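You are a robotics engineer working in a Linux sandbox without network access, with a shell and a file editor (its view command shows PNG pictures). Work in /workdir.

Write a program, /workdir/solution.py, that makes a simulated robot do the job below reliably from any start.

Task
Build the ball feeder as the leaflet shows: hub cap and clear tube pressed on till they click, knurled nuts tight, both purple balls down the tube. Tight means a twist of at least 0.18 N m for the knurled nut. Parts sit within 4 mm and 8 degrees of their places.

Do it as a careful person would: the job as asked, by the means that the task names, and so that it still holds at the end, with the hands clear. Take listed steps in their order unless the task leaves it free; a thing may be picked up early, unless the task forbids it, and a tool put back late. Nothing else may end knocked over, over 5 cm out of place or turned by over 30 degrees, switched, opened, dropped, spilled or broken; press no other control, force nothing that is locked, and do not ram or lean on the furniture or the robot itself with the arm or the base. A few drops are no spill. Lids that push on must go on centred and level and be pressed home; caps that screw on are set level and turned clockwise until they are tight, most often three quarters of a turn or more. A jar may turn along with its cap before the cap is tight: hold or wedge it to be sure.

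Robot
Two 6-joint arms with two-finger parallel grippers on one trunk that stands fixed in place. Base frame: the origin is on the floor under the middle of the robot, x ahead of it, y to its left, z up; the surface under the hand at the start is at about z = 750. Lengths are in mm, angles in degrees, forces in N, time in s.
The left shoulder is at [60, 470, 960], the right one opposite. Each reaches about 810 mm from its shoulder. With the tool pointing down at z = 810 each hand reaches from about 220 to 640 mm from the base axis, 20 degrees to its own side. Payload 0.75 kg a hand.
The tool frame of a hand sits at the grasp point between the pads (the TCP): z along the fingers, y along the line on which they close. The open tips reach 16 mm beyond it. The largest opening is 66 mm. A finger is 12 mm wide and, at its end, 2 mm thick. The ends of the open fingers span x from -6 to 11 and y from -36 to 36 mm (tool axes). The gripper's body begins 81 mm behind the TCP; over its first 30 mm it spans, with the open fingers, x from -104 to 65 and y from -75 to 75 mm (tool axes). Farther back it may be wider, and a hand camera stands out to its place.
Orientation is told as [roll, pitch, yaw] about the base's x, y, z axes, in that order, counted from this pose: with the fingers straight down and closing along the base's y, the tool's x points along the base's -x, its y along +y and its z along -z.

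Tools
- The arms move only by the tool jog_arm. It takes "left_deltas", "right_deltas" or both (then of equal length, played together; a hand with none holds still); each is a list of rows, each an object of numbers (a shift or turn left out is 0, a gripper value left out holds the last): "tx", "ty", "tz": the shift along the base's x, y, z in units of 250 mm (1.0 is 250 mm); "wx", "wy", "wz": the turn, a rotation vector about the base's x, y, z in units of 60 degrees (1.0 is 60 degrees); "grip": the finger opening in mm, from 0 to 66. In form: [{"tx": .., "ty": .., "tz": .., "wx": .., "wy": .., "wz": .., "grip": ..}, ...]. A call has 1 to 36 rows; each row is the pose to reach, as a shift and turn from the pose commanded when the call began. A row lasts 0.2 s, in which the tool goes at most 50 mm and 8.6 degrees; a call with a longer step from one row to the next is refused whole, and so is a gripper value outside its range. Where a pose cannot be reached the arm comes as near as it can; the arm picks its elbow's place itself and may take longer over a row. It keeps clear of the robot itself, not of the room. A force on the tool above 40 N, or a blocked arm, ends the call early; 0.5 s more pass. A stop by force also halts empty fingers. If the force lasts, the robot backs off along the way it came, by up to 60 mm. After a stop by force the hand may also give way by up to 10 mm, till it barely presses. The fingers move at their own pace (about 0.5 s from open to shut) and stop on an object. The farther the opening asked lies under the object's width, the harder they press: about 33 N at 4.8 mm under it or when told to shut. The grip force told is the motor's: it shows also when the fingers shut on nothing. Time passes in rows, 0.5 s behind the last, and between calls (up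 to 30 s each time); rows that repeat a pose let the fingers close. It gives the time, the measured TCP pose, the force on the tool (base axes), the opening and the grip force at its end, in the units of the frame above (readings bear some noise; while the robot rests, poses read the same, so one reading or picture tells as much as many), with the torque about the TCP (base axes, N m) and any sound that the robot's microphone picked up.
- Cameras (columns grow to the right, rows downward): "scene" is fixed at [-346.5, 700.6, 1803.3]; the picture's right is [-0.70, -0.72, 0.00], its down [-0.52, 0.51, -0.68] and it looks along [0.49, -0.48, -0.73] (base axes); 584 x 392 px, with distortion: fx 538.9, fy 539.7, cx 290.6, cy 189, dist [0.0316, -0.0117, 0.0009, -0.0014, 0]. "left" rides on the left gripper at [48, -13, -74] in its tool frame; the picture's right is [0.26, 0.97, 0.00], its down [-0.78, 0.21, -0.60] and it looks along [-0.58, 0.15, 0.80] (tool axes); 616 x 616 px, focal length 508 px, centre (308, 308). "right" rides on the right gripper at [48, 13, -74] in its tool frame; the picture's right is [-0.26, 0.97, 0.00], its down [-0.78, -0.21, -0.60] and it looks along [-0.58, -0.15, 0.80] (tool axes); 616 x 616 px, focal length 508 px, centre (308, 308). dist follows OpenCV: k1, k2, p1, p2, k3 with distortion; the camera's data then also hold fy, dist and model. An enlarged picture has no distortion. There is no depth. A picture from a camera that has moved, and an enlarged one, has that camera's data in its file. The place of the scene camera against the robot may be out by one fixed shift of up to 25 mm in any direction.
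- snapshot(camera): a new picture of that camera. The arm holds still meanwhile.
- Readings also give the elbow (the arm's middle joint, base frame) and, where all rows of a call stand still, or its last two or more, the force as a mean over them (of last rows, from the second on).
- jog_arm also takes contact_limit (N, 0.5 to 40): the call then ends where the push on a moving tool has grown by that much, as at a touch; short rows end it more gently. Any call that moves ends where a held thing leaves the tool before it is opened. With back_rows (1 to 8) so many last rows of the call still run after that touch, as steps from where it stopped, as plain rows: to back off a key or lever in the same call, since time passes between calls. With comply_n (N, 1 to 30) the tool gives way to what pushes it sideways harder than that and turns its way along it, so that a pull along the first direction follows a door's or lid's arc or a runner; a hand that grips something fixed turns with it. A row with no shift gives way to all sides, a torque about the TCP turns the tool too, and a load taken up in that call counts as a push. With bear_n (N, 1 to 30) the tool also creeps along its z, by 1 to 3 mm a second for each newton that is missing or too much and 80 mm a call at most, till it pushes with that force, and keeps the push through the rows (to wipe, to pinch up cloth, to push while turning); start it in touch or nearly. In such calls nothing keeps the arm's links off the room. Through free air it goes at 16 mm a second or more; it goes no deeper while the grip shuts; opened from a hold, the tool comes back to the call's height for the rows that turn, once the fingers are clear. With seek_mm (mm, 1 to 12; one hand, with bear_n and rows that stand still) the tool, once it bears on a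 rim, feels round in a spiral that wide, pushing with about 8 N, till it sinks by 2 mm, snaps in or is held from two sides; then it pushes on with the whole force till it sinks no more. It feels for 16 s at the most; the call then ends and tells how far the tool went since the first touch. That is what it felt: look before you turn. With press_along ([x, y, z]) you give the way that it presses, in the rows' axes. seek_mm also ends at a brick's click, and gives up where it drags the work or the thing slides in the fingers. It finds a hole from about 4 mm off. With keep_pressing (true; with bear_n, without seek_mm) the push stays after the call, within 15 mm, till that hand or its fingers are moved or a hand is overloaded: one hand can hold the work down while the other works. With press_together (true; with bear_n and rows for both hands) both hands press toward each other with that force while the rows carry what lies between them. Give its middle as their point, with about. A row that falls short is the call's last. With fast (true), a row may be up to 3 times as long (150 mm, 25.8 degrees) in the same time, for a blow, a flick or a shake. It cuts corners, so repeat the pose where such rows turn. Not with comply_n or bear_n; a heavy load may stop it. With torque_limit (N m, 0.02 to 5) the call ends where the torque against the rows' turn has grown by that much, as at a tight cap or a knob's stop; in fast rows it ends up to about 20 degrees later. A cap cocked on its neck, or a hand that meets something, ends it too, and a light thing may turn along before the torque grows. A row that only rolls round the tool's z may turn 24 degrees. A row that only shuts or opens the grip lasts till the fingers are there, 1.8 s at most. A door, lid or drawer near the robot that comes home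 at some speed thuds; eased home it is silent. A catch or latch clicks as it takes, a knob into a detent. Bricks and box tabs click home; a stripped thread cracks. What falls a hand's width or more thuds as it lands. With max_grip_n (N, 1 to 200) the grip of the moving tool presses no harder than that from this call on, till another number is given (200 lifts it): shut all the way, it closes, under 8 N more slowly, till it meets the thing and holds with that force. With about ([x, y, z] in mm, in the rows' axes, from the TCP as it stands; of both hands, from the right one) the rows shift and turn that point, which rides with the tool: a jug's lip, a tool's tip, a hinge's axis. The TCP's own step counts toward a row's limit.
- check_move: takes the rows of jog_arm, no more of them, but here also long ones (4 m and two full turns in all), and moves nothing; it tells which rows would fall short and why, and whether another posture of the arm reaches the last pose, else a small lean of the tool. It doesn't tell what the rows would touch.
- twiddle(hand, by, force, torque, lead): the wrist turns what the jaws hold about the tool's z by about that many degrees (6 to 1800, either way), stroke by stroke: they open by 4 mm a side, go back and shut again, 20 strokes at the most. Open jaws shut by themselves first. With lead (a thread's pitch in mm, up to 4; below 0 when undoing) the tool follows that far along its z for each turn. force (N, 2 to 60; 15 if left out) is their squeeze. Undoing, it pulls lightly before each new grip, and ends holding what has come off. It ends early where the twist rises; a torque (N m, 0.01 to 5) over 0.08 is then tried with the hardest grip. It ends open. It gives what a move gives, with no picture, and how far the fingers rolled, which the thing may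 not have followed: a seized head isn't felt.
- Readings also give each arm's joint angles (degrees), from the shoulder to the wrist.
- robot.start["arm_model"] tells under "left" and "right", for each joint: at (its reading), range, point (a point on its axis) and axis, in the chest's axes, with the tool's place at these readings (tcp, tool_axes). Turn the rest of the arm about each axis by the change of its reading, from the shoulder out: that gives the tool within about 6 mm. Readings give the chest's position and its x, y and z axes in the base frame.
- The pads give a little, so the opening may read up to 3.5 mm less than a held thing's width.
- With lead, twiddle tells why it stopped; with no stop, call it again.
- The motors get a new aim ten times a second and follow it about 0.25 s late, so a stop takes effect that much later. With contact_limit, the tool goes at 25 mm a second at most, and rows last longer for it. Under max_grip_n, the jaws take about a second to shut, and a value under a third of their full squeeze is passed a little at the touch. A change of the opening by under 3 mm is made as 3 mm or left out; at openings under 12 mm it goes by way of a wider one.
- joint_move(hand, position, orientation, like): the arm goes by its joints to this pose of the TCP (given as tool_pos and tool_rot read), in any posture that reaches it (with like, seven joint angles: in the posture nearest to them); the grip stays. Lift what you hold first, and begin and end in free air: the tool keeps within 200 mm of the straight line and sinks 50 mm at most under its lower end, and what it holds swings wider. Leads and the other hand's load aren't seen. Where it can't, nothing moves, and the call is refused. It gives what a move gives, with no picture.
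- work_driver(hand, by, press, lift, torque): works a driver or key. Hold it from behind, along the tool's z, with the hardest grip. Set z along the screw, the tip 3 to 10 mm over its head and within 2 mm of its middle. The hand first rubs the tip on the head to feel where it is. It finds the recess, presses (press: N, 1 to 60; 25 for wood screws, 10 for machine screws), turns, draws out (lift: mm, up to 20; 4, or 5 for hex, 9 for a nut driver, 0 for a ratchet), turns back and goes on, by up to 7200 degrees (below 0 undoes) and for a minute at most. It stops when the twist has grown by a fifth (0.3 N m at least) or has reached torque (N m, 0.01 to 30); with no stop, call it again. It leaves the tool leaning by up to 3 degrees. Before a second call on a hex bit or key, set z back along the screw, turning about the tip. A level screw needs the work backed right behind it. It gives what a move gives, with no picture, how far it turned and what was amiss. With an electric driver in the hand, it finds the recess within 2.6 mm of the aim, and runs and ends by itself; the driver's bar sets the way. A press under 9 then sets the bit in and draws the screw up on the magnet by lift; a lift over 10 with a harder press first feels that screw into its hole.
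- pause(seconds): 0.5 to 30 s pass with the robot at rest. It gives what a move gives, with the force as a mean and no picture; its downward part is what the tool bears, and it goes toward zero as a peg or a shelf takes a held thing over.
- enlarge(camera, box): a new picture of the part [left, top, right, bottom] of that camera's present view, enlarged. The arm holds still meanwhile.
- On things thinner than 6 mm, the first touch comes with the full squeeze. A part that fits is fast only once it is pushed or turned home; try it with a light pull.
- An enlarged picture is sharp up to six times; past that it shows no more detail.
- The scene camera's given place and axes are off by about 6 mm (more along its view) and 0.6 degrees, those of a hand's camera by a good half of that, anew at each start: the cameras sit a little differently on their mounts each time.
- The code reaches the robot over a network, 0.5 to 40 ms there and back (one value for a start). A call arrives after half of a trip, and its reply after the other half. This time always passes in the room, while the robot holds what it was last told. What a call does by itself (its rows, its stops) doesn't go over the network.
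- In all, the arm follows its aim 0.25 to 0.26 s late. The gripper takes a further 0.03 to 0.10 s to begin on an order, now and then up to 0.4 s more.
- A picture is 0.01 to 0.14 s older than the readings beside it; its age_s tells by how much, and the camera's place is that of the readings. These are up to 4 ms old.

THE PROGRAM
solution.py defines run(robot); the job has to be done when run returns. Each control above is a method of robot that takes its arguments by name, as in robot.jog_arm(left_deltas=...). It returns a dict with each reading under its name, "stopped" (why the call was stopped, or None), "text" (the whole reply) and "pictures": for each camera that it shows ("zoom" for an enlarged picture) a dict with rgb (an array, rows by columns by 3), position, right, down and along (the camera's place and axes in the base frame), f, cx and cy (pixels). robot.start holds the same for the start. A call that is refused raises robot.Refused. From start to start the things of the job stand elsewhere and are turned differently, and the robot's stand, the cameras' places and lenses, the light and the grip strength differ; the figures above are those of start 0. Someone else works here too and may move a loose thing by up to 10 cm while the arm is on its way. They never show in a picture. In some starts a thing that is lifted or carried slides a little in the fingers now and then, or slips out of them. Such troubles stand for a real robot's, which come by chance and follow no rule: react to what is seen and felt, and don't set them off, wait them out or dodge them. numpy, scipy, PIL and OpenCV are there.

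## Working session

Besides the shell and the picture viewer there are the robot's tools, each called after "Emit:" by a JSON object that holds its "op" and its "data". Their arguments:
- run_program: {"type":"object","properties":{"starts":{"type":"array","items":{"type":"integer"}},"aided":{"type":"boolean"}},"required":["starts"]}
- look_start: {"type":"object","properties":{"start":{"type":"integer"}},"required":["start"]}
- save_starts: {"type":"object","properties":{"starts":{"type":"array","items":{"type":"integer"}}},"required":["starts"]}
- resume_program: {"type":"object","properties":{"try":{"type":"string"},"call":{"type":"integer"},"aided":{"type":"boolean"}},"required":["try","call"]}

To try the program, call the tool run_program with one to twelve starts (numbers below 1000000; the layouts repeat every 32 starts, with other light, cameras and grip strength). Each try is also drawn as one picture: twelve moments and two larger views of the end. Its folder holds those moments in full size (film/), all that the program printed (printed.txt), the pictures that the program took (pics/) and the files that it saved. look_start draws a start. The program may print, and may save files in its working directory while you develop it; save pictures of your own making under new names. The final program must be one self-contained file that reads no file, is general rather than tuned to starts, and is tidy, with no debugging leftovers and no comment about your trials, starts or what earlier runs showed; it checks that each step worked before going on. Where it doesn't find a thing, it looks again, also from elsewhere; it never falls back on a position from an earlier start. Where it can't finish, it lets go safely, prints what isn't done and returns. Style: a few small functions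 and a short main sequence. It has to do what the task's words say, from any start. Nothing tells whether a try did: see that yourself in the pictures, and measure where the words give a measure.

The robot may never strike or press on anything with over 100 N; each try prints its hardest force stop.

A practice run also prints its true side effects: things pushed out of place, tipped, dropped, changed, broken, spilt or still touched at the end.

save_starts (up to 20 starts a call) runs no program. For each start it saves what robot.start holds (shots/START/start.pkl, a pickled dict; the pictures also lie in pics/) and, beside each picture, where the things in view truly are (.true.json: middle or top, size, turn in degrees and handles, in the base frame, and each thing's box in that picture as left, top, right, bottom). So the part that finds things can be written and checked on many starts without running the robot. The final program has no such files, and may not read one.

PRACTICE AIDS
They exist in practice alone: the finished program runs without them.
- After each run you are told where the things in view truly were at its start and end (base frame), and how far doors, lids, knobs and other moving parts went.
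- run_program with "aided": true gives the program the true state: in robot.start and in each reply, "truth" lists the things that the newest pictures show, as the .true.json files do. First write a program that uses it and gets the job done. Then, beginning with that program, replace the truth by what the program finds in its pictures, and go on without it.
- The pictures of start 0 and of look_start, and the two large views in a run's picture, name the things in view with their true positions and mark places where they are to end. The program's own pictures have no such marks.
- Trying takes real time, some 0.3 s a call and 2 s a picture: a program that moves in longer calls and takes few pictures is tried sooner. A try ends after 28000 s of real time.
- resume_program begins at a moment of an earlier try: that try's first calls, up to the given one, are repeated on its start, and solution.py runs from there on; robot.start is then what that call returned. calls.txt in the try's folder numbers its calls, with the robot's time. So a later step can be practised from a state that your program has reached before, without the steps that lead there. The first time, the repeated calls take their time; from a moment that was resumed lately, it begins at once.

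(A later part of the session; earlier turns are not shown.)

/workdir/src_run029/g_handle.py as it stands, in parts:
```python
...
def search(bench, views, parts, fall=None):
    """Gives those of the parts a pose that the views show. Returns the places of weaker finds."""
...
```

```bash
cd /workdir && cat > dev/t44.py <<'E'
import re,glob,sys,numpy as np
seqs=[]
for f in sorted(glob.glob('runs/02[4-9]_start*/log.txt')):
    cur=None; part=''
    for l in open(f):
        if '=====' in l: part=l.split()[-1]
        m=re.search(r'line_up ([\d.]+) \[([^\]]*)\] \[([^\]]*)\]',l)
        if m:
            if cur is None: cur=[]; seqs.append((f[5:17],part,int(l.split()[0]),cur))
            cur.append([float(m.group(1))]+[float(x) for x in m.group(2).split()]+[float(x) for x in m.group(3).split()])
        elif 'jog_arm' not in l: cur=None
from collections import Counter
print(Counter(len(s[3]) for s in seqs if s[1]!='tighten'))
g=[]
for f,p,c,s in seqs:
    s=np.array(s)
    for a,b in zip(s,s[1:]):
        e=a[1:3]
        if np.linalg.norm(e)>.7: g.append(((e-b[1:3])@e/(e@e)/.8,np.linalg.norm(e)))
g=np.array(g); print(len(g),np.percentile(g[:,0],[5,15,25,50,75,85,95]).round(2))
for f,p,c,s in seqs:
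    if len(s)>=5: print(f,p,c,' '.join('%.1f/%.1f/%.1f'%tuple(r[1:4]) for r in s))
E
python3 dev/t44.py | cut -c1-200; grep -h "RIM" -B3 runs/02[4-9]_start*/log.txt | grep -c RIM; for f in runs/02[4-9]_start*/log.txt; do awk -v f=$f '/=====/{p=$4} /RIM/{if(p=="shelf"||p=="bridge"||p=="wheel") printf "%s:%s ", p, $0 ~ /\[ / ? $7 : $6} END{print ""}' $f; done | grep . | cut -c1-300
```

```text
Counter({1: 180, 5: 127, 3: 92, 2: 73, 4: 64, 8: 30, 6: 28, 7: 23})
1549 [-0.15  0.36  0.67  1.27  1.93  2.26  2.93]
024_start11/ servo 54 2.3/0.2/-1.0 0.3/-1.4/0.4 -0.3/1.7/-2.5 0.7/-1.5/3.3 -0.4/1.9/-1.1
024_start11/ shelf 119 -0.5/0.0/0.2 -1.4/-0.5/-0.9 0.7/-0.3/2.5 1.5/-0.3/-1.6 0.9/0.0/2.0
024_start11/ cap 182 1.4/-2.0/-1.3 0.1/0.6/0.7 2.7/-2.5/0.6 2.2/-1.9/-0.5 2.4/-2.8/2.0
024_start11/ bridge 263 0.2/-0.6/-2.7 0.5/2.1/0.5 -0.9/1.3/-0.9 -1.3/-0.3/-0.9 -0.1/-0.6/0.7
024_start11/ ball 694 -1.0/-0.9/-0.8 1.3/-2.2/3.1 -1.1/1.2/-3.0 1.0/-0.2/3.8 0.6/0.4/-1.5
024_start14/ chute 108 0.5/-0.4/0.3 0.3/-1.4/0.6 0.7/-0.9/1.6 -1.3/0.4/-1.4 -0.6/-1.2/2.1
024_start14/ chute 143 0.8/-1.1/0.6 0.2/0.9/-1.1 0.7/0.2/-0.8 0.3/1.3/-0.7 0.2/-0.0/0.6
024_start14/ chute 153 -0.3/-1.7/1.7 1.4/-0.2/1.5 0.9/1.2/-0.1 0.9/0.1/1.2 0.7/-1.2/1.5
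024_start14/ shelf 184 -0.1/0.8/-0.3 1.5/-0.1/1.1 -0.2/-1.6/-2.3 0.2/0.7/1.4 0.9/-1.4/-2.6
024_start14/ cap 362 1.1/0.4/-1.0 1.4/0.4/2.2 1.3/0.8/-0.4 0.7/-0.6/0.9 -0.2/0.8/-0.3
024_start14/ nut 426 1.4/1.7/-0.7 -1.3/-0.5/-1.6 0.2/1.5/4.5 0.8/-0.1/-0.1 0.3/-1.7/-3.4
024_start14/ tube 735 -0.9/0.9/0.9 -0.5/1.1/-0.0 0.1/-0.9/1.1 1.2/1.5/3.2 -0.7/-2.4/-3.7
024_start2/l shelf 110 0.8/2.4/1.9 0.5/-0.2/1.3 -0.0/-0.7/-2.8 -0.8/-0.3/-1.2 2.0/-1.1/-0.2
024_start2/l cap 179 0.5/1.0/-3.4 0.2/-1.1/1.3 -0.2/0.0/-1.8 -1.4/0.0/-0.0 -0.3/-0.8/-0.1
024_start2/l bridge 211 1.2/0.2/-1.5 -0.4/-0.5/-2.2 -1.5/1.4/2.9 -0.7/0.2/-2.2 0.9/0.2/1.1
024_start2/l nut 454 0.7/0.3/-1.6 0.9/0.3/-0.1 -1.0/0.6/1.7 -2.0/0.3/-1.5 0.4/1.4/2.6
024_start2/l tube 731 0.1/1.9/-0.6 -0.6/1.4/2.1 -2.2/1.1/-1.0 0.2/0.7/-0.4 0.1/-0.4/1.5
024_start2/l ball 774 0.7/-0.5/-0.8 -0.5/-0.5/-1.7 -0.5/-1.1/0.6 -0.8/-1.1/3.0 -0.4/-0.1/-0.8
024_start2/l ball 801 0.8/0.2/0.5 0.8/-0.7/1.9 0.7/-0.1/-0.8 0.8/1.2/0.9 0.5/0.5/-1.4
024_start3/l servo 52 -0.8/-2.2/-0.5 0.7/-0.1/0.6 0.4/0.8/-0.1 0.7/0.7/0.1 1.7/0.0/1.0
024_start3/l servo 64 1.9/-1.1/-0.5 -1.5/-0.3/-1.2 -0.8/0.5/-1.5 1.6/1.7/-0.1 0.9/0.3/1.1
024_start3/l chute 98 0.1/-0.1/-2.8 0.3/1.1/0.8 -0.6/0.8/0.8 -1.4/1.2/-0.2 -1.0/0.7/-0.4
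024_start3/l shelf 129 -0.7/0.3/0.1 0.7/-0.2/0.6 1.3/-0.7/-0.8 0.7/-1.4/-1.1 0.1/-0.5/0.8
024_start3/l wheel 163 0.6/-1.1/3.6 0.4/1.0/-2.3 1.4/-0.2/0.1 0.8/1.5/-2.6 -0.1/0.5/1.0
024_start3/l cap 194 0.9/-0.2/-2.5 1.4/1.9/-0.6 1.1/-0.1/1.8 0.4/0.5/-0.6 0.7/-0.4/2.1
024_start3/l bridge 251 1.1/0.3/2.0 3.0/-1.7/-1.4 0.6/-0.6/-0.5 -0.7/0.4/-1.5 0.3/0.8/2.3
024_start3/l nut 292 1.2/-1.5/-0.4 -0.6/-0.2/1.0 -0.6/-0.1/-1.4 0.3/0.6/1.5 -0.5/-1.2/-1.3
024_start3/l nut 303 0.3/0.6/-3.5 1.0/-1.0/2.2 0.8/0.6/-0.9 1.8/-1.8/3.3 -1.4/1.6/-2.7
024_start3/l nut 322 0.6/-1.6/1.8 0.1/1.1/-0.1 0.8/0.1/1.1 -0.1/-0.1/-1.6 -0.0/0.9/0.5
024_start3/l nut 333 0.3/-0.5/0.0 -0.6/-1.3/-1.0 -1.3/-0.2/0.5 0.8/0.2/2.2 -0.5/1.0/-3.5
024_start3/l nut 581 0.2/0.4/-2.1 -0.5/1.8/-1.1 -0.9/0.6/0.1 0.4/0.6/3.0 1.2/1.0/1.5
024_start3/l nut 592 1.5/0.5/-0.8 1.5/1.9/3.7 -1.1/-0.2/-1.2 -1.0/1.5/0.2 -0.1/0.8/2.3
024_start3/l nut 603 0.6/0.3/-0.3 0.5/0.6/1.8 -0.5/1.1/2.4 -1.0/0.4/-2.8 0.2/-0.4/-2.0
024_start3/l tube 883 1.2/-1.9/-0.1 1.0/0.1/1.4 0.5/0.7/0.4 1.5/-0.1/0.5 0.1/2.0/-1.9
024_start3/l ball 917 0.9/-0.3/-1.8 -1.0/-1.5/-0.8 -1.0/-0.7/-0.3 1.0/-1.2/4.6 -1.4/1.1/-1.8
024_start3/l ball 943 0.5/-0.2/0.2 0.8/-2.0/1.9 -1.2/0.1/-3.2 -0.4/-1.1/-0.8 -0.5/0.6/-0.8
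024_start6/l chute 108 -0.1/-1.0/-0.6 0.2/-1.0/-0.6 2.3/0.3/3.2 -0.6/-0.2/-0.0 -1.5/-1.1/-2.5
024_start6/l shelf 142 1.3/-2.2/-2.2 2.6/-1.3/0.6 -0.1/-0.7/0.1 1.5/0.7/3.5 -1.3/-1.0/-3.1
024_start6/l shelf 192 0.8/-0.3/-2.5 -0.9/0.6/1.1 1.2/1.5/2.4 -0.8/1.4/1.1 -1.0/-1.2/-3.6
024_start6/l wheel 226 -0.8/-0.5/-4.8 1.2/-1.1/1.3 -1.6/-0.3/-0.2 0.9/-2.0/4.8 0.2/-0.1/-0.9
024_start6/l wheel 238 -0.1/-2.1/2.5 0.8/-0.3/-1.1 -0.1/0.3/-2.2 1.3/0.3/0.8 1.6/-0.5/2.8
024_start6/l wheel 251 -0.4/0.1/-2.8 0.9/-0.1/0.5 1.4/1.0/0.3 0.0/1.3/-1.2 0.9/-0.3/-0.2
024_start6/l cap 284 0.5/1.1/-1.6 0.0/1.1/5.2 -0.8/1.2/0.3 -1.0/-0.7/-2.2 1.4/-0.8/1.9
024_start6/l bridge 316 -0.1/0.9/-0.4 2.4/-0.6/-0.3 0.3/-0.4/-0.4 0.7/-0.1/3.4 -0.6/-0.5/-1.1
024_start6/l nut 352 1.1/-1.2/0.4 -0.6/-0.6/-2.5 -0.9/-0.5/0.1 1.3/-1.6/2.6 -0.6/0.2/-0.6
024_start6/l nut 775 1.4/0.7/1.5 -0.5/2.3/1.0 -1.1/-0.4/-0.1 -1.3/-0.1/-3.4 0.7/0.7/-0.5
024_start6/l tube 1064 0.7/0.1/0.6 0.5/-1.5/2.7 -0.9/0.2/-3.5 0.2/-1.5/2.4 -0.1/-0.2/-0.7
024_start6/l tube 1083 2.1/-0.3/3.4 -1.2/-2.0/2.8 -1.1/-0.9/-0.3 -1.0/-1.4/-0.1 0.8/-0.5/2.7
024_start6/l ball 1153 0.3/-1.0/-0.4 -0.6/-0.5/-1.9 0.9/0.1/2.4 0.5/-0.5/3.7 0.7/0.4/-0.8
024_start7/l servo 57 -0.2/-1.4/-3.1 0.5/-1.0/-1.5 0.1/0.9/0.9 0.5/0.9/2.8 -0.4/-0.2/-3.5
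024_start7/l chute 94 0.1/0.8/1.0 -2.0/-0.1/-1.9 -1.2/-0.4/-0.4 0.7/0.5/-1.1 -0.2/0.1/-0.4
024_start7/l chute 104 0.7/1.9/-0.1 -0.5/0.9/0.5 -0.5/1.1/0.2 -0.2/-0.6/0.6 0.2/-0.2/-1.0
024_start7/l chute 131 1.9/1.1/0.0 0.6/0.7/-0.6 -0.2/-1.4/0.6 -0.5/1.3/-0.1 0.3/-0.3/-1.6
024_start7/l chute 142 -0.9/-0.4/0.8 0.5/-0.2/-0.6 -0.6/1.8/0.2 0.4/-1.0/-0.1 -0.3/0.8/0.6
024_start7/l wheel 213 0.6/-1.9/2.7 1.2/1.0/-5.4 0.9/1.6/-0.8 1.9/0.1/0.9 -0.0/-0.3/-1.4
024_start7/l cap 245 0.9/-1.2/-0.1 -1.3/0.2/-1.6 -0.5/1.4/0.9 1.4/-0.0/0.0 -1.3/-1.0/0.9
024_start7/l bridge 276 -0.6/0.9/-1.4 -0.6/-0.4/0.2 1.7/-0.8/-0.1 0.8/0.2/-0.4 -0.2/-0.8/0.3
024_start7/l nut 310 0.2/0.6/-1.6 0.6/1.0/-1.8 0.8/0.5/-0.0 1.0/1.1/1.6 -0.8/-1.7/-0.6
026_start16/ servo 78 0.5/1.5/-0.7 -0.4/-0.5/-1.5 0.9/3.3/4.0 -2.6/0.1/-1.6 -0.1/-0.7/1.3
026_start16/ chute 137 1.5/-0.1/1.2 0.9/1.5/2.1 -1.8/-0.3/-2.2 -0.1/1.6/2.5 -0.8/-0.2/-1.3 0.5/0.8/0.1 -0.7/-0.7/1.4 -0.3/0.1/-1.7
026_start16/ chute 151 1.4/1.2/2.7 0.9/-0.8/1.4 2.2/0.5/2.7 0.3/-0.9/-2.2 -0.9/0.4/0.2 -1.1/-1.3/-2.2 0.4/0.3/1.2
026_start16/ cap 242 1.1/-0.8/-2.0 0.0/-1.1/2.9 0.4/-1.4/3.1 -0.1/2.5/-3.8 0.4/-0.3/0.7
026_start16/ bridge 269 -1.3/-0.2/0.8 3.5/-0.8/0.3 -5.0/-0.3/-2.0 4.1/-0.8/2.1 -2.9/-1.3/-2.5
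026_start16/ bridge 289 0.6/1.6/1.1 0.7/-0.0/1.6 -0.1/-0.9/-2.3 1.4/-0.3/1.4 0.9/-0.8/1.7 -0.8/-0.1/-0.6 0.3/-1.1/-3.0 0.2/0.1/-0.7
026_start16/ bridge 337 0.7/0.5/0.4 0.3/0.6/0.2 0.6/0.2/2.1 -0.7/0.8/1.1 -0.0/0.3/-2.3
026_start16/ bridge 347 0.4/0.9/-1.3 0.2/0.9/-0.1 0.9/-0.8/0.6 1.3/0.1/1.4 0.5/-0.6/-1.2 -0.8/-1.3/-1.3 1.5/-0.3/1.5 -0.7/-0.6/-1.2
026_start16/ bridge 372 1.9/-0.1/1.4 1.2/0.6/2.5 -0.7/-1.2/-0.7 2.2/-1.8/0.6 0.9/-0.7/0.1 -0.8/-0.3/1.1 -0.1/1.8/0.7 -1.8/1.1/0.6
026_start16/ bridge 386 0.0/-1.3/-0.1 -1.3/1.9/1.4 0.1/1.7/2.2 0.4/1.3/0.8 0.5/0.2/0.5
026_start16/ bridge 402 1.7/1.2/0.4 -1.7/2.0/2.2 0.1/1.3/-2.6 -1.5/0.9/0.8 1.7/-0.4/2.6 -0.3/-1.7/-3.7 1.6/0.5/4.8 -0.8/-0.7/-2.6
026_start16/ bridge 419 0.9/0.8/-1.9 -0.6/1.7/1.4 -1.9/1.1/0.6 -0.4/1.0/-0.1 0.8/-1.6/-3.9 2.3/-0.2/1.1 -0.7/-1.6/2.0 1.0/0.6/1.0
026_start16/ nut 506 -0.7/1.9/0.1 1.1/0.7/3.2 0.9/0.3/1.4 0.6/-1.4/0.4 0.8/-0.8/2.0 -0.1/-1.0/-4.5 0.2/-1.5/-2.1 0.8/1.2/2.1
026_start16/ nut 1036 -1.0/2.2/-1.3 0.6/-2.1/-2.9 1.3/-0.1/2.3 1.1/-0.4/4.2 -0.4/-0.6/-0.7
026_start16/ tube 1333 0.0/-1.3/-0.7 -1.5/3.2/-3.8 1.4/-2.2/1.7 1.0/1.8/-0.4 2.1/-1.4/4.0
026_start16/ ball 1403 1.7/-0.3/1.2 -0.7/-0.1/-2.1 -1.7/0.6/1.2 0.9/3.0/1.3 -1.0/-2.2/-1.8
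026_start16/ ball 1415 1.8/-0.3/0.2 -0.4/1.7/2.5 -1.8/-0.2/-2.2 -0.4/1.1/2.0 -0.6/-0.6/-0.5 -0.2/0.5/-0.1
026_start17/ servo 74 0.9/1.0/-0.4 -1.7/0.2/-0.3 0.1/2.5/1.1 -1.6/-0.6/0.1 0.7/-0.7/-0.8 1.6/1.6/3.2 -0.7/-1.3/-1.1 0.1/0.0/-0.9
026_start18/ servo 100 0.9/-1.0/0.6 -0.9/1.5/-0.1 2.2/-1.1/0.9 -2.5/2.1/-1.9 2.1/-1.3/1.8
026_start18/ servo 112 -0.2/-1.0/-0.8 0.1/1.8/0.4 0.3/-0.9/-0.8 -0.3/1.0/-0.9 0.6/-2.2/2.9 -1.6/3.4/-3.7 0.7/-3.3/2.5 -1.8/2.6/-3.2
026_start18/ servo 128 0.6/-0.9/1.5 0.3/1.2/-0.7 1.4/-0.5/1.5 -0.7/2.0/-2.0 1.6/-0.3/0.7 -0.0/0.4/0.3
026_start18/ servo 159 0.8/-0.9/-0.4 1.5/1.7/-1.1 0.7/3.6/1.1 0.5/-2.7/1.3 -0.8/2.2/-2.4 0.8/-1.8/1.1 -0.7/3.0/-4.0 0.6/-2.9/3.4
026_start18/ servo 175 -0.7/0.7/0.3 2.3/-0.5/2.1 -0.4/1.9/-3.1 0.8/-1.2/1.3 0.5/0.1/0.8
026_start18/ servo 187 0.2/0.9/-1.1 0.6/-0.4/0.4 0.9/1.1/1.0 0.9/-0.2/0.4 0.3/0.6/0.3
026_start18/ servo 199 0.7/0.3/0.6 1.1/0.3/0.6 0.6/0.3/0.1 1.6/0.2/0.2 0.6/1.8/-1.1 -0.2/-1.0/0.9 -0.1/-0.5/-0.6
026_start18/ servo 221 1.4/-1.1/1.2 1.1/0.2/1.8 0.8/0.8/-1.2 0.6/0.7/-0.5 0.9/-0.8/1.3 -0.2/0.6/-0.2
026_start18/ wheel 324 0.3/-0.5/-3.6 -0.7/-0.1/0.1 0.4/-0.7/1.8 1.6/-0.4/2.1 0.7/-0.2/0.7
026_start18/ wheel 336 0.7/-1.1/1.3 1.1/-0.1/-1.1 0.2/0.9/-2.1 1.6/0.2/0.6 -1.1/0.4/-1.0 2.1/-0.1/1.2 -1.0/0.2/-0.7 -0.1/0.7/0.3
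026_start18/ cap 381 2.3/0.9/3.5 1.5/-0.7/1.1 0.7/0.9/2.0 -0.6/-1.2/-1.8 -0.1/0.6/0.6
026_start18/ nut 450 1.1/2.0/0.1 0.4/-0.6/-1.3 -0.1/-0.8/0.1 0.5/0.7/3.5 -0.9/-0.2/-0.8 -0.5/1.1/-2.4 -0.8/-0.2/-1.5
026_start18/ nut 670 0.7/0.3/-1.7 -1.1/0.4/-1.0 -0.4/1.1/1.2 0.8/1.2/2.1 -0.5/-0.6/-1.0
026_start19/ chute 129 1.8/1.5/2.5 -1.8/-1.9/-3.3 -0.2/0.9/1.0 0.2/1.7/0.6 -0.8/-0.4/-1.7 0.1/-0.2/-0.2
026_start19/ shelf 211 -1.1/-0.7/0.1 2.1/-1.6/4.1 -4.5/1.9/-6.2 3.2/0.1/1.8 -1.9/2.2/-5.3
026_start20/ shelf 118 -1.4/1.2/1.2 0.7/0.4/4.2 -0.3/-0.8/-4.6 1.1/-0.4/2.6 0.6/-1.1/0.2 -0.2/-0.1/0.9
026_start20/ wheel 153 0.5/-0.1/-4.8 1.1/-1.0/2.8 1.1/-0.0/3.3 1.2/0.1/-1.5 -0.3/1.6/-2.2 0.3/0.2/-0.2
026_start20/ nut 430 0.5/0.2/-0.4 1.4/-0.1/-0.6 0.9/-0.1/-0.4 1.9/0.6/3.2 -1.6/-0.8/-3.3 -0.3/0.1/0.4
026_start20/ tube 625 0.4/1.4/-0.8 -0.0/-0.6/0.1 0.9/-0.7/-0.4 0.4/-1.1/-0.2 0.6/0.3/1.8
026_start20/ ball 680 1.5/1.5/1.5 -0.1/-3.9/-1.6 1.4/2.1/1.2 -1.1/-2.5/-1.2 0.3/1.7/0.6
026_start21/ servo 54 0.3/0.5/-1.2 0.7/1.1/-0.2 0.9/0.1/1.0 0.4/1.1/-0.3 1.4/-2.0/1.6 0.0/0.1/0.2
026_start21/ chute 87 -1.0/-1.2/0.6 -1.1/2.5/-1.4 2.8/-2.2/1.7 -2.3/3.4/-2.2 2.8/-3.0/1.8
026_start21/ chute 99 0.1/-1.3/-0.0 -0.2/0.6/-0.9 1.9/0.1/2.1 -0.3/1.2/-2.1 0.3/0.5/-0.5
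026_start21/ shelf 131 -0.0/1.0/-3.0 0.4/-0.0/1.4 -0.9/-0.8/-1.4 0.0/1.4/3.2 -0.1/0.2/-0.9
026_start21/ wheel 165 1.2/-0.8/1.4 -0.6/-0.6/-1.3 -0.6/0.5/-1.6 0.5/-1.2/3.4 -0.3/-0.2/-0.1
026_start21/ wheel 177 -1.0/-0.7/0.1 1.5/-1.1/0.4 1.2/0.3/1.7 -0.6/2.0/-4.0 0.2/-0.1/0.5
026_start21/ wheel 225 2.1/-0.1/-1.5 0.9/0.8/2.1 0.9/0.3/-1.1 0.9/-0.2/-0.3 -1.4/0.2/-0.3 -1.0/-0.3/-0.7 0.1/-1.7/3.6 -0.6/1.0/-1.6
026_start21/ wheel 260 -0.2/-0.9/-2.5 1.1/0.0/-0.0 0.7/0.8/-0.2 0.3/0.8/-0.2 0.8/-1.0/2.8 -0.2/0.2/-0.8
026_start21/ wheel 283 0.5/-1.7/0.3 -1.8/-0.5/-2.7 0.0/-0.9/1.7 -0.6/0.4/0.5 0.4/0.3/-1.1
026_start21/ wheel 350 0.5/-0.4/0.0 1.7/1.3/-1.2 1.0/-0.1/-0.0 1.0/-0.5/3.2 0.9/-0.3/-0.5 -0.6/1.2/0.7 0.3/-1.4/1.6 -1.7/1.3/-6.8
026_start21/ cap 386 0.8/0.7/0.2 1.2/0.5/-0.1 0.8/-0.2/2.4 0.2/-0.8/-2.6 1.2/-0.4/1.2 -0.8/-0.5/-0.1
026_start21/ nut 448 1.6/0.7/2.6 0.9/1.9/1.2 -1.3/-0.8/-3.4 -1.3/0.2/-1.6 -0.4/0.3/1.7
026_start21/ ball 823 0.1/1.2/-0.8 0.1/1.5/1.0 -0.3/-0.8/2.0 -0.8/0.0/-2.2 0.3/1.3/2.6 -0.9/-0.1/1.3 -0.8/-0.5/-2.7
026_start21/ ball 852 1.3/0.3/-0.7 -0.8/-0.9/-2.5 0.2/1.1/2.7 -0.4/1.1/1.2 -0.6/0.9/-0.2 -0.8/-1.1/-2.3 0.2/0.7/0.7
028_start0/l servo 52 -0.8/-0.2/-1.5 0.3/-1.5/0.1 0.6/-1.1/1.8 -0.8/0.8/-1.6 -0.5/0.9/-0.4 -0.1/0.7/0.8
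028_start0/l chute 85 0.9/-2.6/2.5 -0.8/1.3/-0.9 -0.6/0.4/-1.0 1.2/-1.5/1.6 -0.1/1.0/-1.3 0.3/0.0/0.6
028_start0/l shelf 137 0.2/-0.8/-1.6 -0.4/1.7/2.4 -0.3/-0.7/0.5 1.3/-0.3/3.2 1.8/-0.8/-1.3 0.1/-0.2/-2.1
028_start0/l shelf 159 -0.2/1.8/2.7 -0.6/-0.8/-4.6 0.7/0.9/-0.2 1.1/-1.3/2.7 0.1/-0.0/0.5
028_start0/l cap 215 -0.9/1.9/-1.4 1.0/-2.4/2.0 -0.9/-1.8/2.2 -0.2/-2.8/3.2 -0.7/0.1/-0.5
028_start0/l bridge 256 0.6/0.4/3.4 -1.0/-1.6/-4.5 -0.1/0.7/0.3 0.6/0.3/-1.8 -0.2/-0.3/0.5
028_start0/l bridge 301 -0.5/2.0/0.5 -0.8/0.3/-1.0 2.0/-0.9/0.2 0.8/-1.2/1.2 1.0/-0.2/2.2 -0.3/0.1/-1.6
028_start0/l nut 328 0.5/-1.7/-0.1 0.2/-1.9/3.3 -1.7/1.1/-0.6 0.3/-2.1/-0.4 0.0/-0.1/1.6
028_start0/l nut 339 0.6/0.5/2.0 -0.6/-1.3/0.1 -0.6/-1.3/-1.5 -1.0/0.0/-0.2 -0.1/0.4/-0.1
028_start1/l servo 53 -0.9/1.1/0.1 0.8/0.0/0.9 1.3/-0.6/1.3 0.2/-1.0/-1.3 -0.6/-0.2/-0.6
028_start1/l chute 87 0.1/-0.7/-0.4 -1.8/-1.6/-1.6 0.7/4.1/2.4 -2.4/-3.7/-3.1 2.4/3.9/3.0 -0.7/-2.5/-0.5 0.2/1.1/1.0 0.5/0.1/-0.7
028_start1/l wheel 151 0.6/-1.0/-0.7 1.0/-1.0/4.5 -0.2/0.9/-4.1 0.1/1.9/-3.5 1.2/-1.6/7.1 0.1/-0.1/-1.5
028_start1/l cap 178 -0.7/-2.5/0.2 2.4/-0.6/0.6 0.0/-2.4/-0.1 1.4/1.3/0.7 -1.3/-1.0/-1.2
028_start1/l cap 189 0.3/1.0/0.2 -1.9/1.1/0.1 -0.3/1.3/0.8 -0.0/0.9/-0.7 -1.3/-0.6/-0.0 1.1/0.4/2.7 1.1/0.3/1.9 -1.4/-2.1/-3.8
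028_start1/l bridge 223 0.1/0.4/-1.9 -0.8/0.3/-0.2 -0.1/1.0/-0.1 -0.4/0.9/0.1 -1.0/0.1/-2.0 0.7/-0.2/2.6 0.6/0.2/-1.0
028_start1/l nut 537 -0.4/0.8/-0.5 0.5/0.8/0.1 0.9/-0.8/0.7 1.6/0.0/2.2 -0.9/-0.8/-2.4 -0.6/-0.6/1.2
028_start1/l tube 704 -0.8/1.2/0.6 0.3/-1.2/-1.3 0.5/0.5/0.2 1.0/0.3/3.1 0.4/-1.4/-0.9 1.1/-0.8/-1.6 -0.3/-1.1/-1.0 0.8/-0.1/0.8
028_start1/l ball 758 1.1/1.2/1.1 -0.5/-1.8/-1.1 -1.7/1.2/-0.2 0.1/-2.1/0.6 -1.5/1.6/-1.5
028_start1/l ball 770 1.1/-1.7/-0.5 0.0/1.2/0.1 0.8/-1.0/4.4 0.8/0.3/-1.1 0.9/-1.7/2.3 -1.4/1.1/-2.0 -0.6/-0.3/1.7
028_start4/l servo 53 -0.4/-1.7/-0.6 -1.4/-0.6/-0.6 -1.1/0.4/-1.2 1.2/-0.9/3.4 -0.6/1.4/-2.5 1.6/-1.2/-0.0 -1.1/1.6/-1.2 -0.1/-0.2/-0.5
028_start4/l shelf 149 0.1/1.1/1.7 2.3/1.0/2.0 1.0/-1.8/-2.2 -0.1/0.8/3.6 -0.0/-0.4/-1.3
028_start4/l wheel 195 -0.3/-1.4/1.1 0.7/-0.4/-0.2 1.0/-0.5/1.5 -1.7/1.4/-3.3 -0.8/0.5/-1.1 0.8/-1.5/3.2 1.0/0.6/-0.2 -0.3/0.5/0.1
028_start4/l cap 223 1.2/0.9/-0.4 -3.7/-3.8/-2.2 5.5/2.7/1.6 -4.0/-1.6/0.0 2.3/2.3/0.4
028_start4/l cap 235 1.2/0.7/0.4 0.7/0.2/-1.4 0.9/-1.5/-2.3 -0.6/-0.6/-0.0 1.7/2.4/4.3 -1.8/-1.5/-3.2 1.7/0.3/2.2 -1.6/-0.3/-1.5
028_start4/l bridge 272 -0.4/0.9/-1.9 1.8/-0.5/0.3 2.4/-0.0/1.0 -0.7/-0.4/-1.6 0.1/-0.6/-0.7
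028_start4/l nut 307 -0.8/-0.3/0.6 -1.5/-1.7/-1.5 0.1/-0.9/1.6 0.5/0.7/1.1 0.6/-1.2/0.8 -0.3/-0.1/-0.4
028_start4/l tube 716 1.7/3.0/0.9 -1.1/-1.5/-4.0 0.7/0.8/-0.0 0.6/0.6/2.7 -0.9/-1.9/-3.0 1.0/0.2/1.6 -0.6/-0.6/-0.6
028_start4/l ball 752 -0.1/-1.1/-1.1 0.9/-0.4/1.5 1.0/0.6/-2.2 0.5/1.4/-0.1 0.9/-0.5/3.8 -0.2/-0.6/1.1
028_start49/ servo 76 0.7/0.7/0.1 -0.2/1.6/3.4 -1.9/-0.9/-1.7 0.2/0.8/0.6 -0.2/1.6/1.7 0.2/-0.6/-2.1
028_start49/ chute 102 -1.2/-0.5/0.0 3.1/-1.0/4.7 2.1/0.3/0.5 -0.7/1.6/-1.8 0.2/-0.6/-0.1
028_start49/ chute 142 1.4/-0.1/-0.9 0.8/-0.0/1.2 -0.7/-0.6/-1.1 -1.2/1.1/-0.7 -0.6/1.0/0.3 0.8/-1.1/0.1 0.6/-0.5/0.5
028_start49/ shelf 173 -0.9/1.4/-1.4 -1.7/1.3/-1.1 -1.3/0.4/-4.4 -0.7/-0.3/-1.4 1.1/1.1/2.9 0.1/-0.5/0.6
028_start49/ wheel 201 2.1/0.2/0.1 -2.2/0.2/-0.3 1.5/-3.3/-0.1 -4.1/2.4/-2.4 3.0/-2.8/-0.0
028_start49/ wheel 213 2.1/-3.0/0.1 -0.3/1.1/-1.2 0.8/1.1/0.3 1.3/0.1/2.3 1.4/-0.2/2.7 -1.1/0.8/-3.0 0.9/-1.4/1.9 -0.0/0.2/0.7
028_start49/ nut 312 1.3/0.1/0.0 -1.8/-1.2/-0.2 2.4/1.3/1.3 -1.9/-0.8/-1.1 1.9/0.4/-0.6
028_start49/ tube 679 1.3/-1.8/0.0 -0.7/2.1/0.8 -2.1/-3.7/-2.7 0.3/4.2/3.2 -1.7/-2.4/-3.9
028_start5/l servo 52 1.0/0.1/0.8 -1.4/-0.6/-1.1 -1.0/1.2/-1.8 -0.6/1.7/2.7 -0.1/-0.2/-0.0
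028_start5/l chute 83 1.7/2.4/2.0 -0.5/-0.7/-1.3 -0.0/1.2/1.9 -0.9/1.0/-0.2 0.1/0.7/1.5
028_start5/l wheel 172 0.3/-0.6/2.0 0.5/-0.7/0.1 -1.4/1.8/-2.6 2.2/-1.2/2.4 -0.7/1.8/-2.8 0.7/-0.3/0.7
028_start5/l cap 199 0.5/-1.6/1.1 -1.8/-0.6/-0.2 1.2/-3.6/2.5 -1.4/4.2/-3.1 1.5/-4.0/2.5
028_start5/l cap 211 0.9/-1.1/1.3 1.7/1.3/-2.0 0.7/-1.1/3.0 0.4/1.1/1.1 -0.0/0.4/-2.9
028_start5/l bridge 247 0.0/1.1/-0.6 1.2/-0.0/-1.3 0.1/-1.0/-1.5 0.8/-0.5/4.7 1.3/0.3/-2.0 -0.7/-0.3/-0.1
028_start5/l ball 801 1.4/0.5/0.3 -0.4/-0.5/-0.5 -0.8/-1.3/-1.1 -0.5/-0.7/0.5 0.7/-1.2/3.6 -1.2/-0.4/0.1 -0.1/0.7/-2.6
028_start5/l ball 821 -2.0/0.1/-1.0 2.2/-0.5/0.3 -1.5/0.9/-0.8 2.0/-0.0/1.2 -2.8/1.4/-2.1
028_start8/l chute 79 -1.3/-2.3/-2.1 0.6/-0.8/0.4 0.3/1.1/-0.2 1.0/-0.3/0.1 1.3/-0.4/0.9 -0.8/1.0/0.6 0.1/-0.6/-0.5
028_start8/l chute 91 1.0/1.7/-5.2 1.6/1.1/0.4 0.8/-0.3/0.2 -0.3/1.0/0.6 -0.5/0.5/-1.6
028_start8/l chute 101 -1.4/1.2/-3.8 1.5/-2.6/0.5 0.8/0.8/1.3 2.0/-0.6/0.8 -1.4/2.9/-2.6 -0.4/-2.9/3.1 -2.4/1.2/-3.4 1.6/-1.5/0.9
028_start8/l chute 123 0.8/-2.4/1.2 0.4/2.3/-1.4 1.0/0.3/-1.1 0.5/0.8/1.1 -0.1/1.3/-0.5 0.3/-0.9/-0.2 0.3/-0.1/1.8
028_start8/l shelf 157 0.5/2.0/-0.5 0.0/-0.9/-2.4 1.8/-0.3/2.8 -1.6/-0.3/-1.7 0.1/0.1/2.9
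028_start8/l wheel 193 1.0/0.1/1.9 1.5/1.4/1.0 0.5/0.1/0.6 0.8/-0.2/-0.1 0.6/0.3/1.4
028_start8/l bridge 254 0.4/1.4/-0.5 0.4/1.8/1.7 -1.1/-0.2/-1.5 -0.3/-0.9/-1.1 0.3/0.3/2.1
028_start8/l nut 297 0.3/-0.4/-0.8 -0.1/-0.8/0.5 -0.7/0.2/-0.1 0.7/-1.1/0.1 -0.1/-0.6/-0.2
028_start8/l nut 452 0.5/1.4/-1.2 -0.9/1.2/2.4 -1.7/-0.2/0.2 0.7/1.4/1.7 0.2/-0.9/-1.9 0.3/-1.0/-2.5 0.7/-0.4/2.7
028_start8/l tube 723 -0.0/-2.6/1.7 0.5/-0.6/-0.2 1.2/0.2/1.9 -0.1/2.8/-1.5 0.8/-2.0/1.4 -1.1/1.1/-1.5 0.2/-0.1/-1.1
028_start8/l ball 759 -0.3/0.6/-1.2 0.1/-0.8/-1.7 -0.5/-1.4/2.2 -1.8/-0.9/-2.4 1.7/-1.3/6.6 0.6/0.2/-1.0
028_start8/l ball 790 0.8/-1.8/0.3 0.7/-0.5/-0.0 0.2/1.1/0.5 1.0/-1.2/3.7 0.0/0.2/-1.2
029_start10/ servo 75 0.4/-0.1/-1.6 0.1/-0.7/0.4 -0.7/1.1/0.8 0.1/1.4/1.8 -2.6/0.3/-1.3 1.4/0.3/0.2 -1.1/0.1/-1.4 2.0/0.7/2.9
029_start10/ chute 134 2.2/-0.4/1.0 -0.7/0.8/-0.8 -1.5/0.8/-0.4 -0.3/2.0/0.0 0.2/0.6/0.4
029_start10/ shelf 156 -2.3/-0.0/-0.3 3.2/-0.4/1.5 -5.5/-0.6/-4.2 4.9/-0.8/1.5 -4.0/0.1/-0.8
029_start10/ shelf 188 -0.6/-0.3/-2.7 1.4/0.9/1.8 1.8/-1.4/1.1 1.2/-1.3/0.9 0.9/-1.1/1.8 -0.8/-0.6/-0.8 -0.1/0.8/-2.3
029_start10/ shelf 231 2.1/-1.3/-2.2 -1.9/-1.0/-2.1 0.6/3.5/0.5 -0.5/-1.6/-2.4 0.7/1.3/0.4
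029_start10/ shelf 244 1.1/1.5/0.2 0.8/-0.6/-0.3 0.4/0.4/3.0 1.0/-0.8/1.8 -0.1/-1.7/-4.5 0.9/-0.6/-0.0 0.4/-0.3/2.9
029_start10/ wheel 273 2.8/0.0/1.6 -1.0/-1.0/-0.0 0.8/-2.9/1.7 -1.9/0.6/-1.4 1.6/-0.3/1.3
029_start10/ wheel 304 2.0/0.0/2.2 -1.5/0.5/-2.5 -0.5/0.4/-0.8 0.7/-0.7/1.7 0.0/-0.8/-1.8 1.6/-0.3/3.6 0.5/-0.3/0.2
029_start10/ cap 338 1.0/-1.5/-1.8 -2.6/0.5/-6.0 -0.1/-2.7/4.2 -1.4/0.6/-5.0 0.7/-1.4/4.1 0.8/1.3/-1.1 0.8/0.0/3.9
029_start10/ bridge 375 0.2/0.8/-1.3 -0.4/0.9/-1.3 -0.4/0.7/-0.2 0.4/1.4/1.5 -1.8/0.1/-0.2 -0.3/0.9/-2.0 0.4/1.0/1.6 0.7/-0.1/5.4
029_start10/ nut 411 -0.6/-0.2/-3.6 0.9/1.7/4.3 -2.6/0.7/-1.4 1.4/-1.1/0.3 -0.2/-1.1/-1.6 -0.8/-0.2/-0.9
029_start10/ nut 715 -2.0/0.7/-0.7 2.1/0.1/0.1 -3.3/-0.9/-0.9 2.9/-0.6/0.8 -0.8/-0.5/0.7
029_start10/ nut 726 0.4/2.1/-0.2 1.2/-1.2/-0.7 0.6/-1.9/-0.9 0.9/-0.8/0.6 -1.0/0.1/0.2 1.7/-0.1/2.8 -1.8/-0.1/-3.5 2.2/0.8/2.9
029_start10/ nut 741 0.5/1.8/3.0 -0.5/1.1/1.7 1.2/-0.8/-1.5 0.1/-1.3/-0.2 0.2/0.5/0.8
029_start10/ tube 931 1.0/0.6/1.5 -0.6/1.0/-0.7 -1.2/2.0/-0.2 -0.9/0.7/0.5 -0.8/1.1/0.8 0.7/-0.0/1.5
029_start10/ ball 1025 0.8/2.1/1.2 -1.4/-0.8/1.5 0.2/3.5/1.2 -1.6/-0.9/-1.1 1.2/2.7/1.2
029_start12/ servo 52 -1.1/-0.5/-2.2 1.4/1.4/-0.8 -0.6/0.6/-0.2 0.5/-1.0/0.5 -0.1/1.8/-1.5 1.4/-2.1/2.3 0.1/3.2/-1.6 0.3/-1.7/1.1
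029_start12/ chute 87 -0.3/-0.4/-2.9 1.1/-0.2/2.4 2.7/-1.4/2.5 1.5/1.5/1.7 -0.7/-1.3/2.2 0.1/0.9/-3.2
029_start12/ chute 106 -0.2/1.6/-2.1 1.0/-0.6/0.5 1.8/-1.4/2.9 0.3/1.5/-3.5 1.4/-0.6/2.5 0.8/-1.0/2.2 0.1/0.8/0.9
029_start12/ shelf 172 -0.7/3.1/2.4 0.7/-1.4/-4.5 0.8/-0.2/0.7 1.0/-0.6/-2.6 0.6/-0.2/2.4
029_start12/ tube 664 1.4/-1.2/2.6 0.3/1.4/-0.8 1.4/0.2/0.1 -0.1/1.8/-2.2 0.1/0.1/1.0
029_start12/ tube 676 1.5/0.6/0.1 0.7/1.2/-0.7 2.1/-0.6/1.9 0.8/2.1/-2.3 0.4/-2.5/3.9 -1.0/1.7/-2.5 0.0/-1.8/2.1 -0.6/0.5/-0.7
029_start12/ tube 690 0.5/-0.7/-0.8 0.0/1.1/-2.1 1.5/-2.1/3.8 0.2/3.9/-2.9 1.4/-2.4/4.2 -0.5/3.0/-4.8 1.4/-1.4/4.2 -1.1/1.9/-4.2
029_start13/ chute 144 0.4/-0.4/0.1 -0.2/0.8/0.2 -0.8/0.4/-0.4 -0.7/1.2/0.4 -0.1/-0.2/-0.0
029_start13/ shelf 166 0.6/-1.7/-0.0 -2.1/-0.8/-1.2 4.4/1.2/2.3 -3.3/-1.7/-2.1 3.7/1.7/2.2
029_start13/ shelf 257 0.1/0.5/0.2 -0.4/1.6/-1.6 -0.4/0.3/-0.0 0.1/0.8/2.7 0.1/-0.1/-1.6
029_start13/ nut 377 -2.5/-1.3/-1.2 1.6/0.5/0.9 0.8/-2.0/-0.2 -2.0/-1.8/-2.1 0.3/1.5/0.5
029_start13/ nut 578 0.9/2.2/0.6 -2.0/-2.6/-1.0 1.1/1.3/0.6 -1.4/-1.1/-1.3 0.8/1.3/0.6
029_start13/ tube 743 0.7/-0.7/-0.4 -0.8/-0.9/-0.4 2.3/-0.1/0.7 -1.9/-1.4/-2.0 2.7/-0.0/1.9 -2.3/-0.1/-2.2 1.7/1.1/1.5 -2.2/-0.3/-1.4
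029_start13/ ball 805 1.3/1.1/2.6 0.5/0.7/1.6 -1.3/0.2/-2.7 1.2/1.6/3.6 -1.2/-0.7/-0.3 -0.5/-0.8/-2.8 0.4/-0.2/-0.2
029_start51/ chute 130 0.2/0.8/2.2 0.3/1.5/1.3 -0.1/1.4/0.8 -1.1/-1.3/-0.8 -0.2/0.6/-0.0
029_start51/ shelf 161 -4.4/-0.2/-2.2 2.4/-0.4/0.2 -4.0/-0.7/-3.2 3.0/0.4/1.2 -1.1/-1.0/-0.0
029_start51/ shelf 172 -1.9/-0.1/-5.0 2.8/-0.5/1.1 0.8/-0.5/1.0 0.8/-0.8/2.5 1.4/-0.1/0.7 -1.5/-0.4/-3.2 0.8/0.2/0.0
029_start51/ wheel 202 3.1/-1.2/-0.4 -2.6/0.7/-0.5 2.2/-4.8/-0.2 -2.3/0.6/-0.5 -0.9/-0.5/-0.2
029_start51/ nut 305 0.9/0.9/-3.4 0.6/-2.4/2.9 -1.6/-1.0/0.3 -1.1/-1.0/0.2 -0.6/-0.8/-0.3 1.5/-0.9/1.8 -0.8/0.8/-0.5 -0.1/0.9/-0.7
029_start51/ ball 961 0.2/-3.1/2.4 0.9/0.5/1.2 -0.6/0.6/-0.1 2.0/1.0/2.6 0.1/1.4/-4.6 0.2/0.7/-2.7
029_start9/l servo 52 -0.6/-0.2/0.5 -2.1/-0.1/-1.1 -0.0/-1.3/2.1 0.5/-0.8/-0.8 -0.9/0.9/-0.1 0.2/-0.2/-0.4
029_start9/l shelf 117 0.6/0.1/-1.1 -1.6/1.5/-1.1 -1.9/0.6/-0.4 2.1/-0.3/2.2 -1.1/-0.2/2.9 0.5/-0.2/-5.0 -0.4/-0.4/1.2
029_start9/l bridge 210 -0.4/1.4/0.5 0.2/0.5/1.0 0.0/0.9/-0.4 -0.5/-1.0/2.4 0.8/0.7/1.8 0.2/-1.3/-3.4 -0.0/-0.3/0.4
029_start9/l nut 390 0.5/2.5/1.4 -1.6/-1.9/-1.9 -1.6/-1.6/-1.5 1.2/3.6/1.1 -1.2/-2.7/-0.9
029_start9/l tube 606 0.6/-2.1/3.0 -0.2/2.6/-3.0 1.3/-2.0/2.2 -0.8/3.3/-2.8 1.6/-2.5/2.3 -0.4/3.2/-3.5 1.3/-2.2/2.9 -0.1/0.7/0.9
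029_start9/l ball 654 0.9/-0.7/1.4 1.3/0.2/-0.5 1.0/0.9/-0.5 0.7/0.6/0.0 0.5/-0.0/0.4
102
shelf:11.73 wheel:14.27 wheel:13.2 
bridge:44.49 bridge:44.58 bridge:45.22 bridge:44.72 bridge:42.94 bridge:44.59 bridge:17.82 bridge:46.32 bridge:45.76 bridge:45.91 bridge:9.15 bridge:45.78 
wheel:19.21 
wheel:13.33 wheel:13.57 wheel:13.66 wheel:13.32 wheel:13.6 wheel:13.47 wheel:13.89 wheel:13.92 wheel:13.53 wheel:13.55 wheel:14.89 wheel:14.1 
shelf:43.32 shelf:35.69 shelf:33.66 bridge:29.01 bridge:8.56 bridge:6.26 
shelf:34.02 
wheel:13.45 
shelf:33.36 shelf:12.59 shelf:11.85 
shelf:9.4 
```

```bash
cd /workdir && cat dev/mkres.py dev/x_tamp.py; ls dev/*.py | tr '\n' ' '; ls runs/029_start13 | head -20 | tr '\n' ' '; sed -n '/^def say/,/^[a-zA-Z_]/p' solution.py | head -40; grep -n "RIM" runs/028_start0/log.txt runs/026_start16/log.txt | awk '$6<40 || $7<40' | cut -c1-120 | grep -v " 4[2-9]\.[0-9]* " | head -12
```

```text
# usage: mkres.py run start call  -> writes dev/state.py which gives _restore(robot)
import sys,pickle,base64,zlib
run,s,n=map(int,sys.argv[1:4]); rec=pickle.load(open('/workdir/runs/%03d_start%d/rec.pkl'%(run,s),'rb'))
st=[x for k,x in rec['states'] if k==n][-1]
open('/workdir/dev/state.py','w').write('''
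import base64 as _b64, zlib as _zl
def _restore(robot):
    S = _pk.loads(_zl.decompress(_b64.b64decode(%r))); _N[0] = %d
    b = Bench.__new__(Bench); b.robot, b.parts, b.base, b.arms = robot, kit(), S['base'], []
    for p, v in zip(b.parts, S['parts']):
        if isinstance(v, dict): p.__dict__.update(v)
        else: p.T, p.hold, p.mounted = v
    for d in S['arms']:
        a = Arm.__new__(Arm); a.__dict__.update(d); a.robot = robot; a.reply = dict(text=''); a.held = None if d['held'] is None else b.parts[d['held']]; b.arms.append(a)
    b.__dict__.update(S.get('more', {})); b.busy = b.arms[S.get('busy', 0)]; say('bench', b)
    return b
'''%(base64.b64encode(zlib.compress(st)),n))

def _run(robot):
    b = _restore(robot); b.blocked = []; p = b.parts[2]
    tamp(b, p); review(b, p); print('ok')
dev/build.py dev/bund.py dev/dims.py dev/e10.py dev/e11.py dev/e12.py dev/e13.py dev/e7.py dev/e8.py dev/e9.py dev/ed.py dev/eng.py dev/fing.py dev/fing2.py dev/grid.py dev/hook.py dev/id.py dev/id2.py dev/j1.py dev/j2.py dev/j3.py dev/k1.py dev/kfit.py dev/kin.py dev/lay.py dev/lib0.py dev/lint.py dev/mkres.py dev/mont.py dev/off.py dev/over.py dev/p19.py dev/p19b.py dev/state.py dev/sum5.py dev/t1.py dev/t10.py dev/t11.py dev/t12.py dev/t13.py dev/t14.py dev/t15.py dev/t16.py dev/t17.py dev/t18.py dev/t19.py dev/t2.py dev/t20.py dev/t21.py dev/t22.py dev/t23.py dev/t24.py dev/t25.py dev/t26.py dev/t27.py dev/t28.py dev/t29.py dev/t3.py dev/t30.py dev/t31.py dev/t32.py dev/t33.py dev/t34.py dev/t35.py dev/t36.py dev/t37.py dev/t38.py dev/t39.py dev/t4.py dev/t40.py dev/t41.py dev/t42.py dev/t43.py dev/t44.py dev/t5.py dev/t6.py dev/t7.py dev/t8.py dev/t9.py dev/tr.py dev/tri.py dev/x1.py dev/x2.py dev/x_body.py dev/x_drift.py dev/x_exp1.py dev/x_exp2.py dev/x_nut.py dev/x_nut2.py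 dev/x_probe.py dev/x_tamp.py calls.txt film film.png log.txt pics printed.txt rec.pkl solution.py def say(*a):
    if str(a[0]) == 'bench': _B[0] = a[1]; return
    print('%4d %6.1f' % tuple(_N), *a, file=_LOG, flush=True)
    if str(a[0]) == '=====': _REC.setdefault('states', []).append((_N[0], _state()))
_KEPT = [None]
runs/028_start0/log.txt:137: 132  268.6    RIM [ 1.67  1.29 35.69  2.08 -0.59 -0.3 ] (0, 0)
runs/028_start0/log.txt:156: 145  292.9    RIM [ 1.15  1.14 33.66  0.44 -0.16 -0.27] (0, 0)
runs/028_start0/log.txt:292: 263  510.8    RIM [ 1.78 -0.31 29.01  1.05 -0.09 -0.38] (0, 0)
runs/028_start0/log.txt:310: 275  530.9    RIM [-0.11  1.5   8.56  1.35 -0.85  0.92] (0, 0)
runs/028_start0/log.txt:328: 287  549.8    RIM [ 0.09  0.99  6.26  0.57 -0.46  0.81] (0, 0)
runs/026_start16/log.txt:125: 146  313.9    RIM [ 3.28  2.73  3.73  0.48 -0.96  0.15] (0, 0)
runs/026_start16/log.txt:360: 359  724.5    RIM [-0.68  1.13 17.82  0.63  0.    0.12] (-0.5, -0.8)
runs/026_start16/log.txt:420: 414  849.4    RIM [ 0.57 -0.57  9.15  0.71  0.46 -0.62] (-1.1, -1.1)
runs/026_start16/log.txt:1364:1349 2396.1    RIM [ 0.93 -0.23  4.24 -0.51  0.07  0.28] (0, 0)
```

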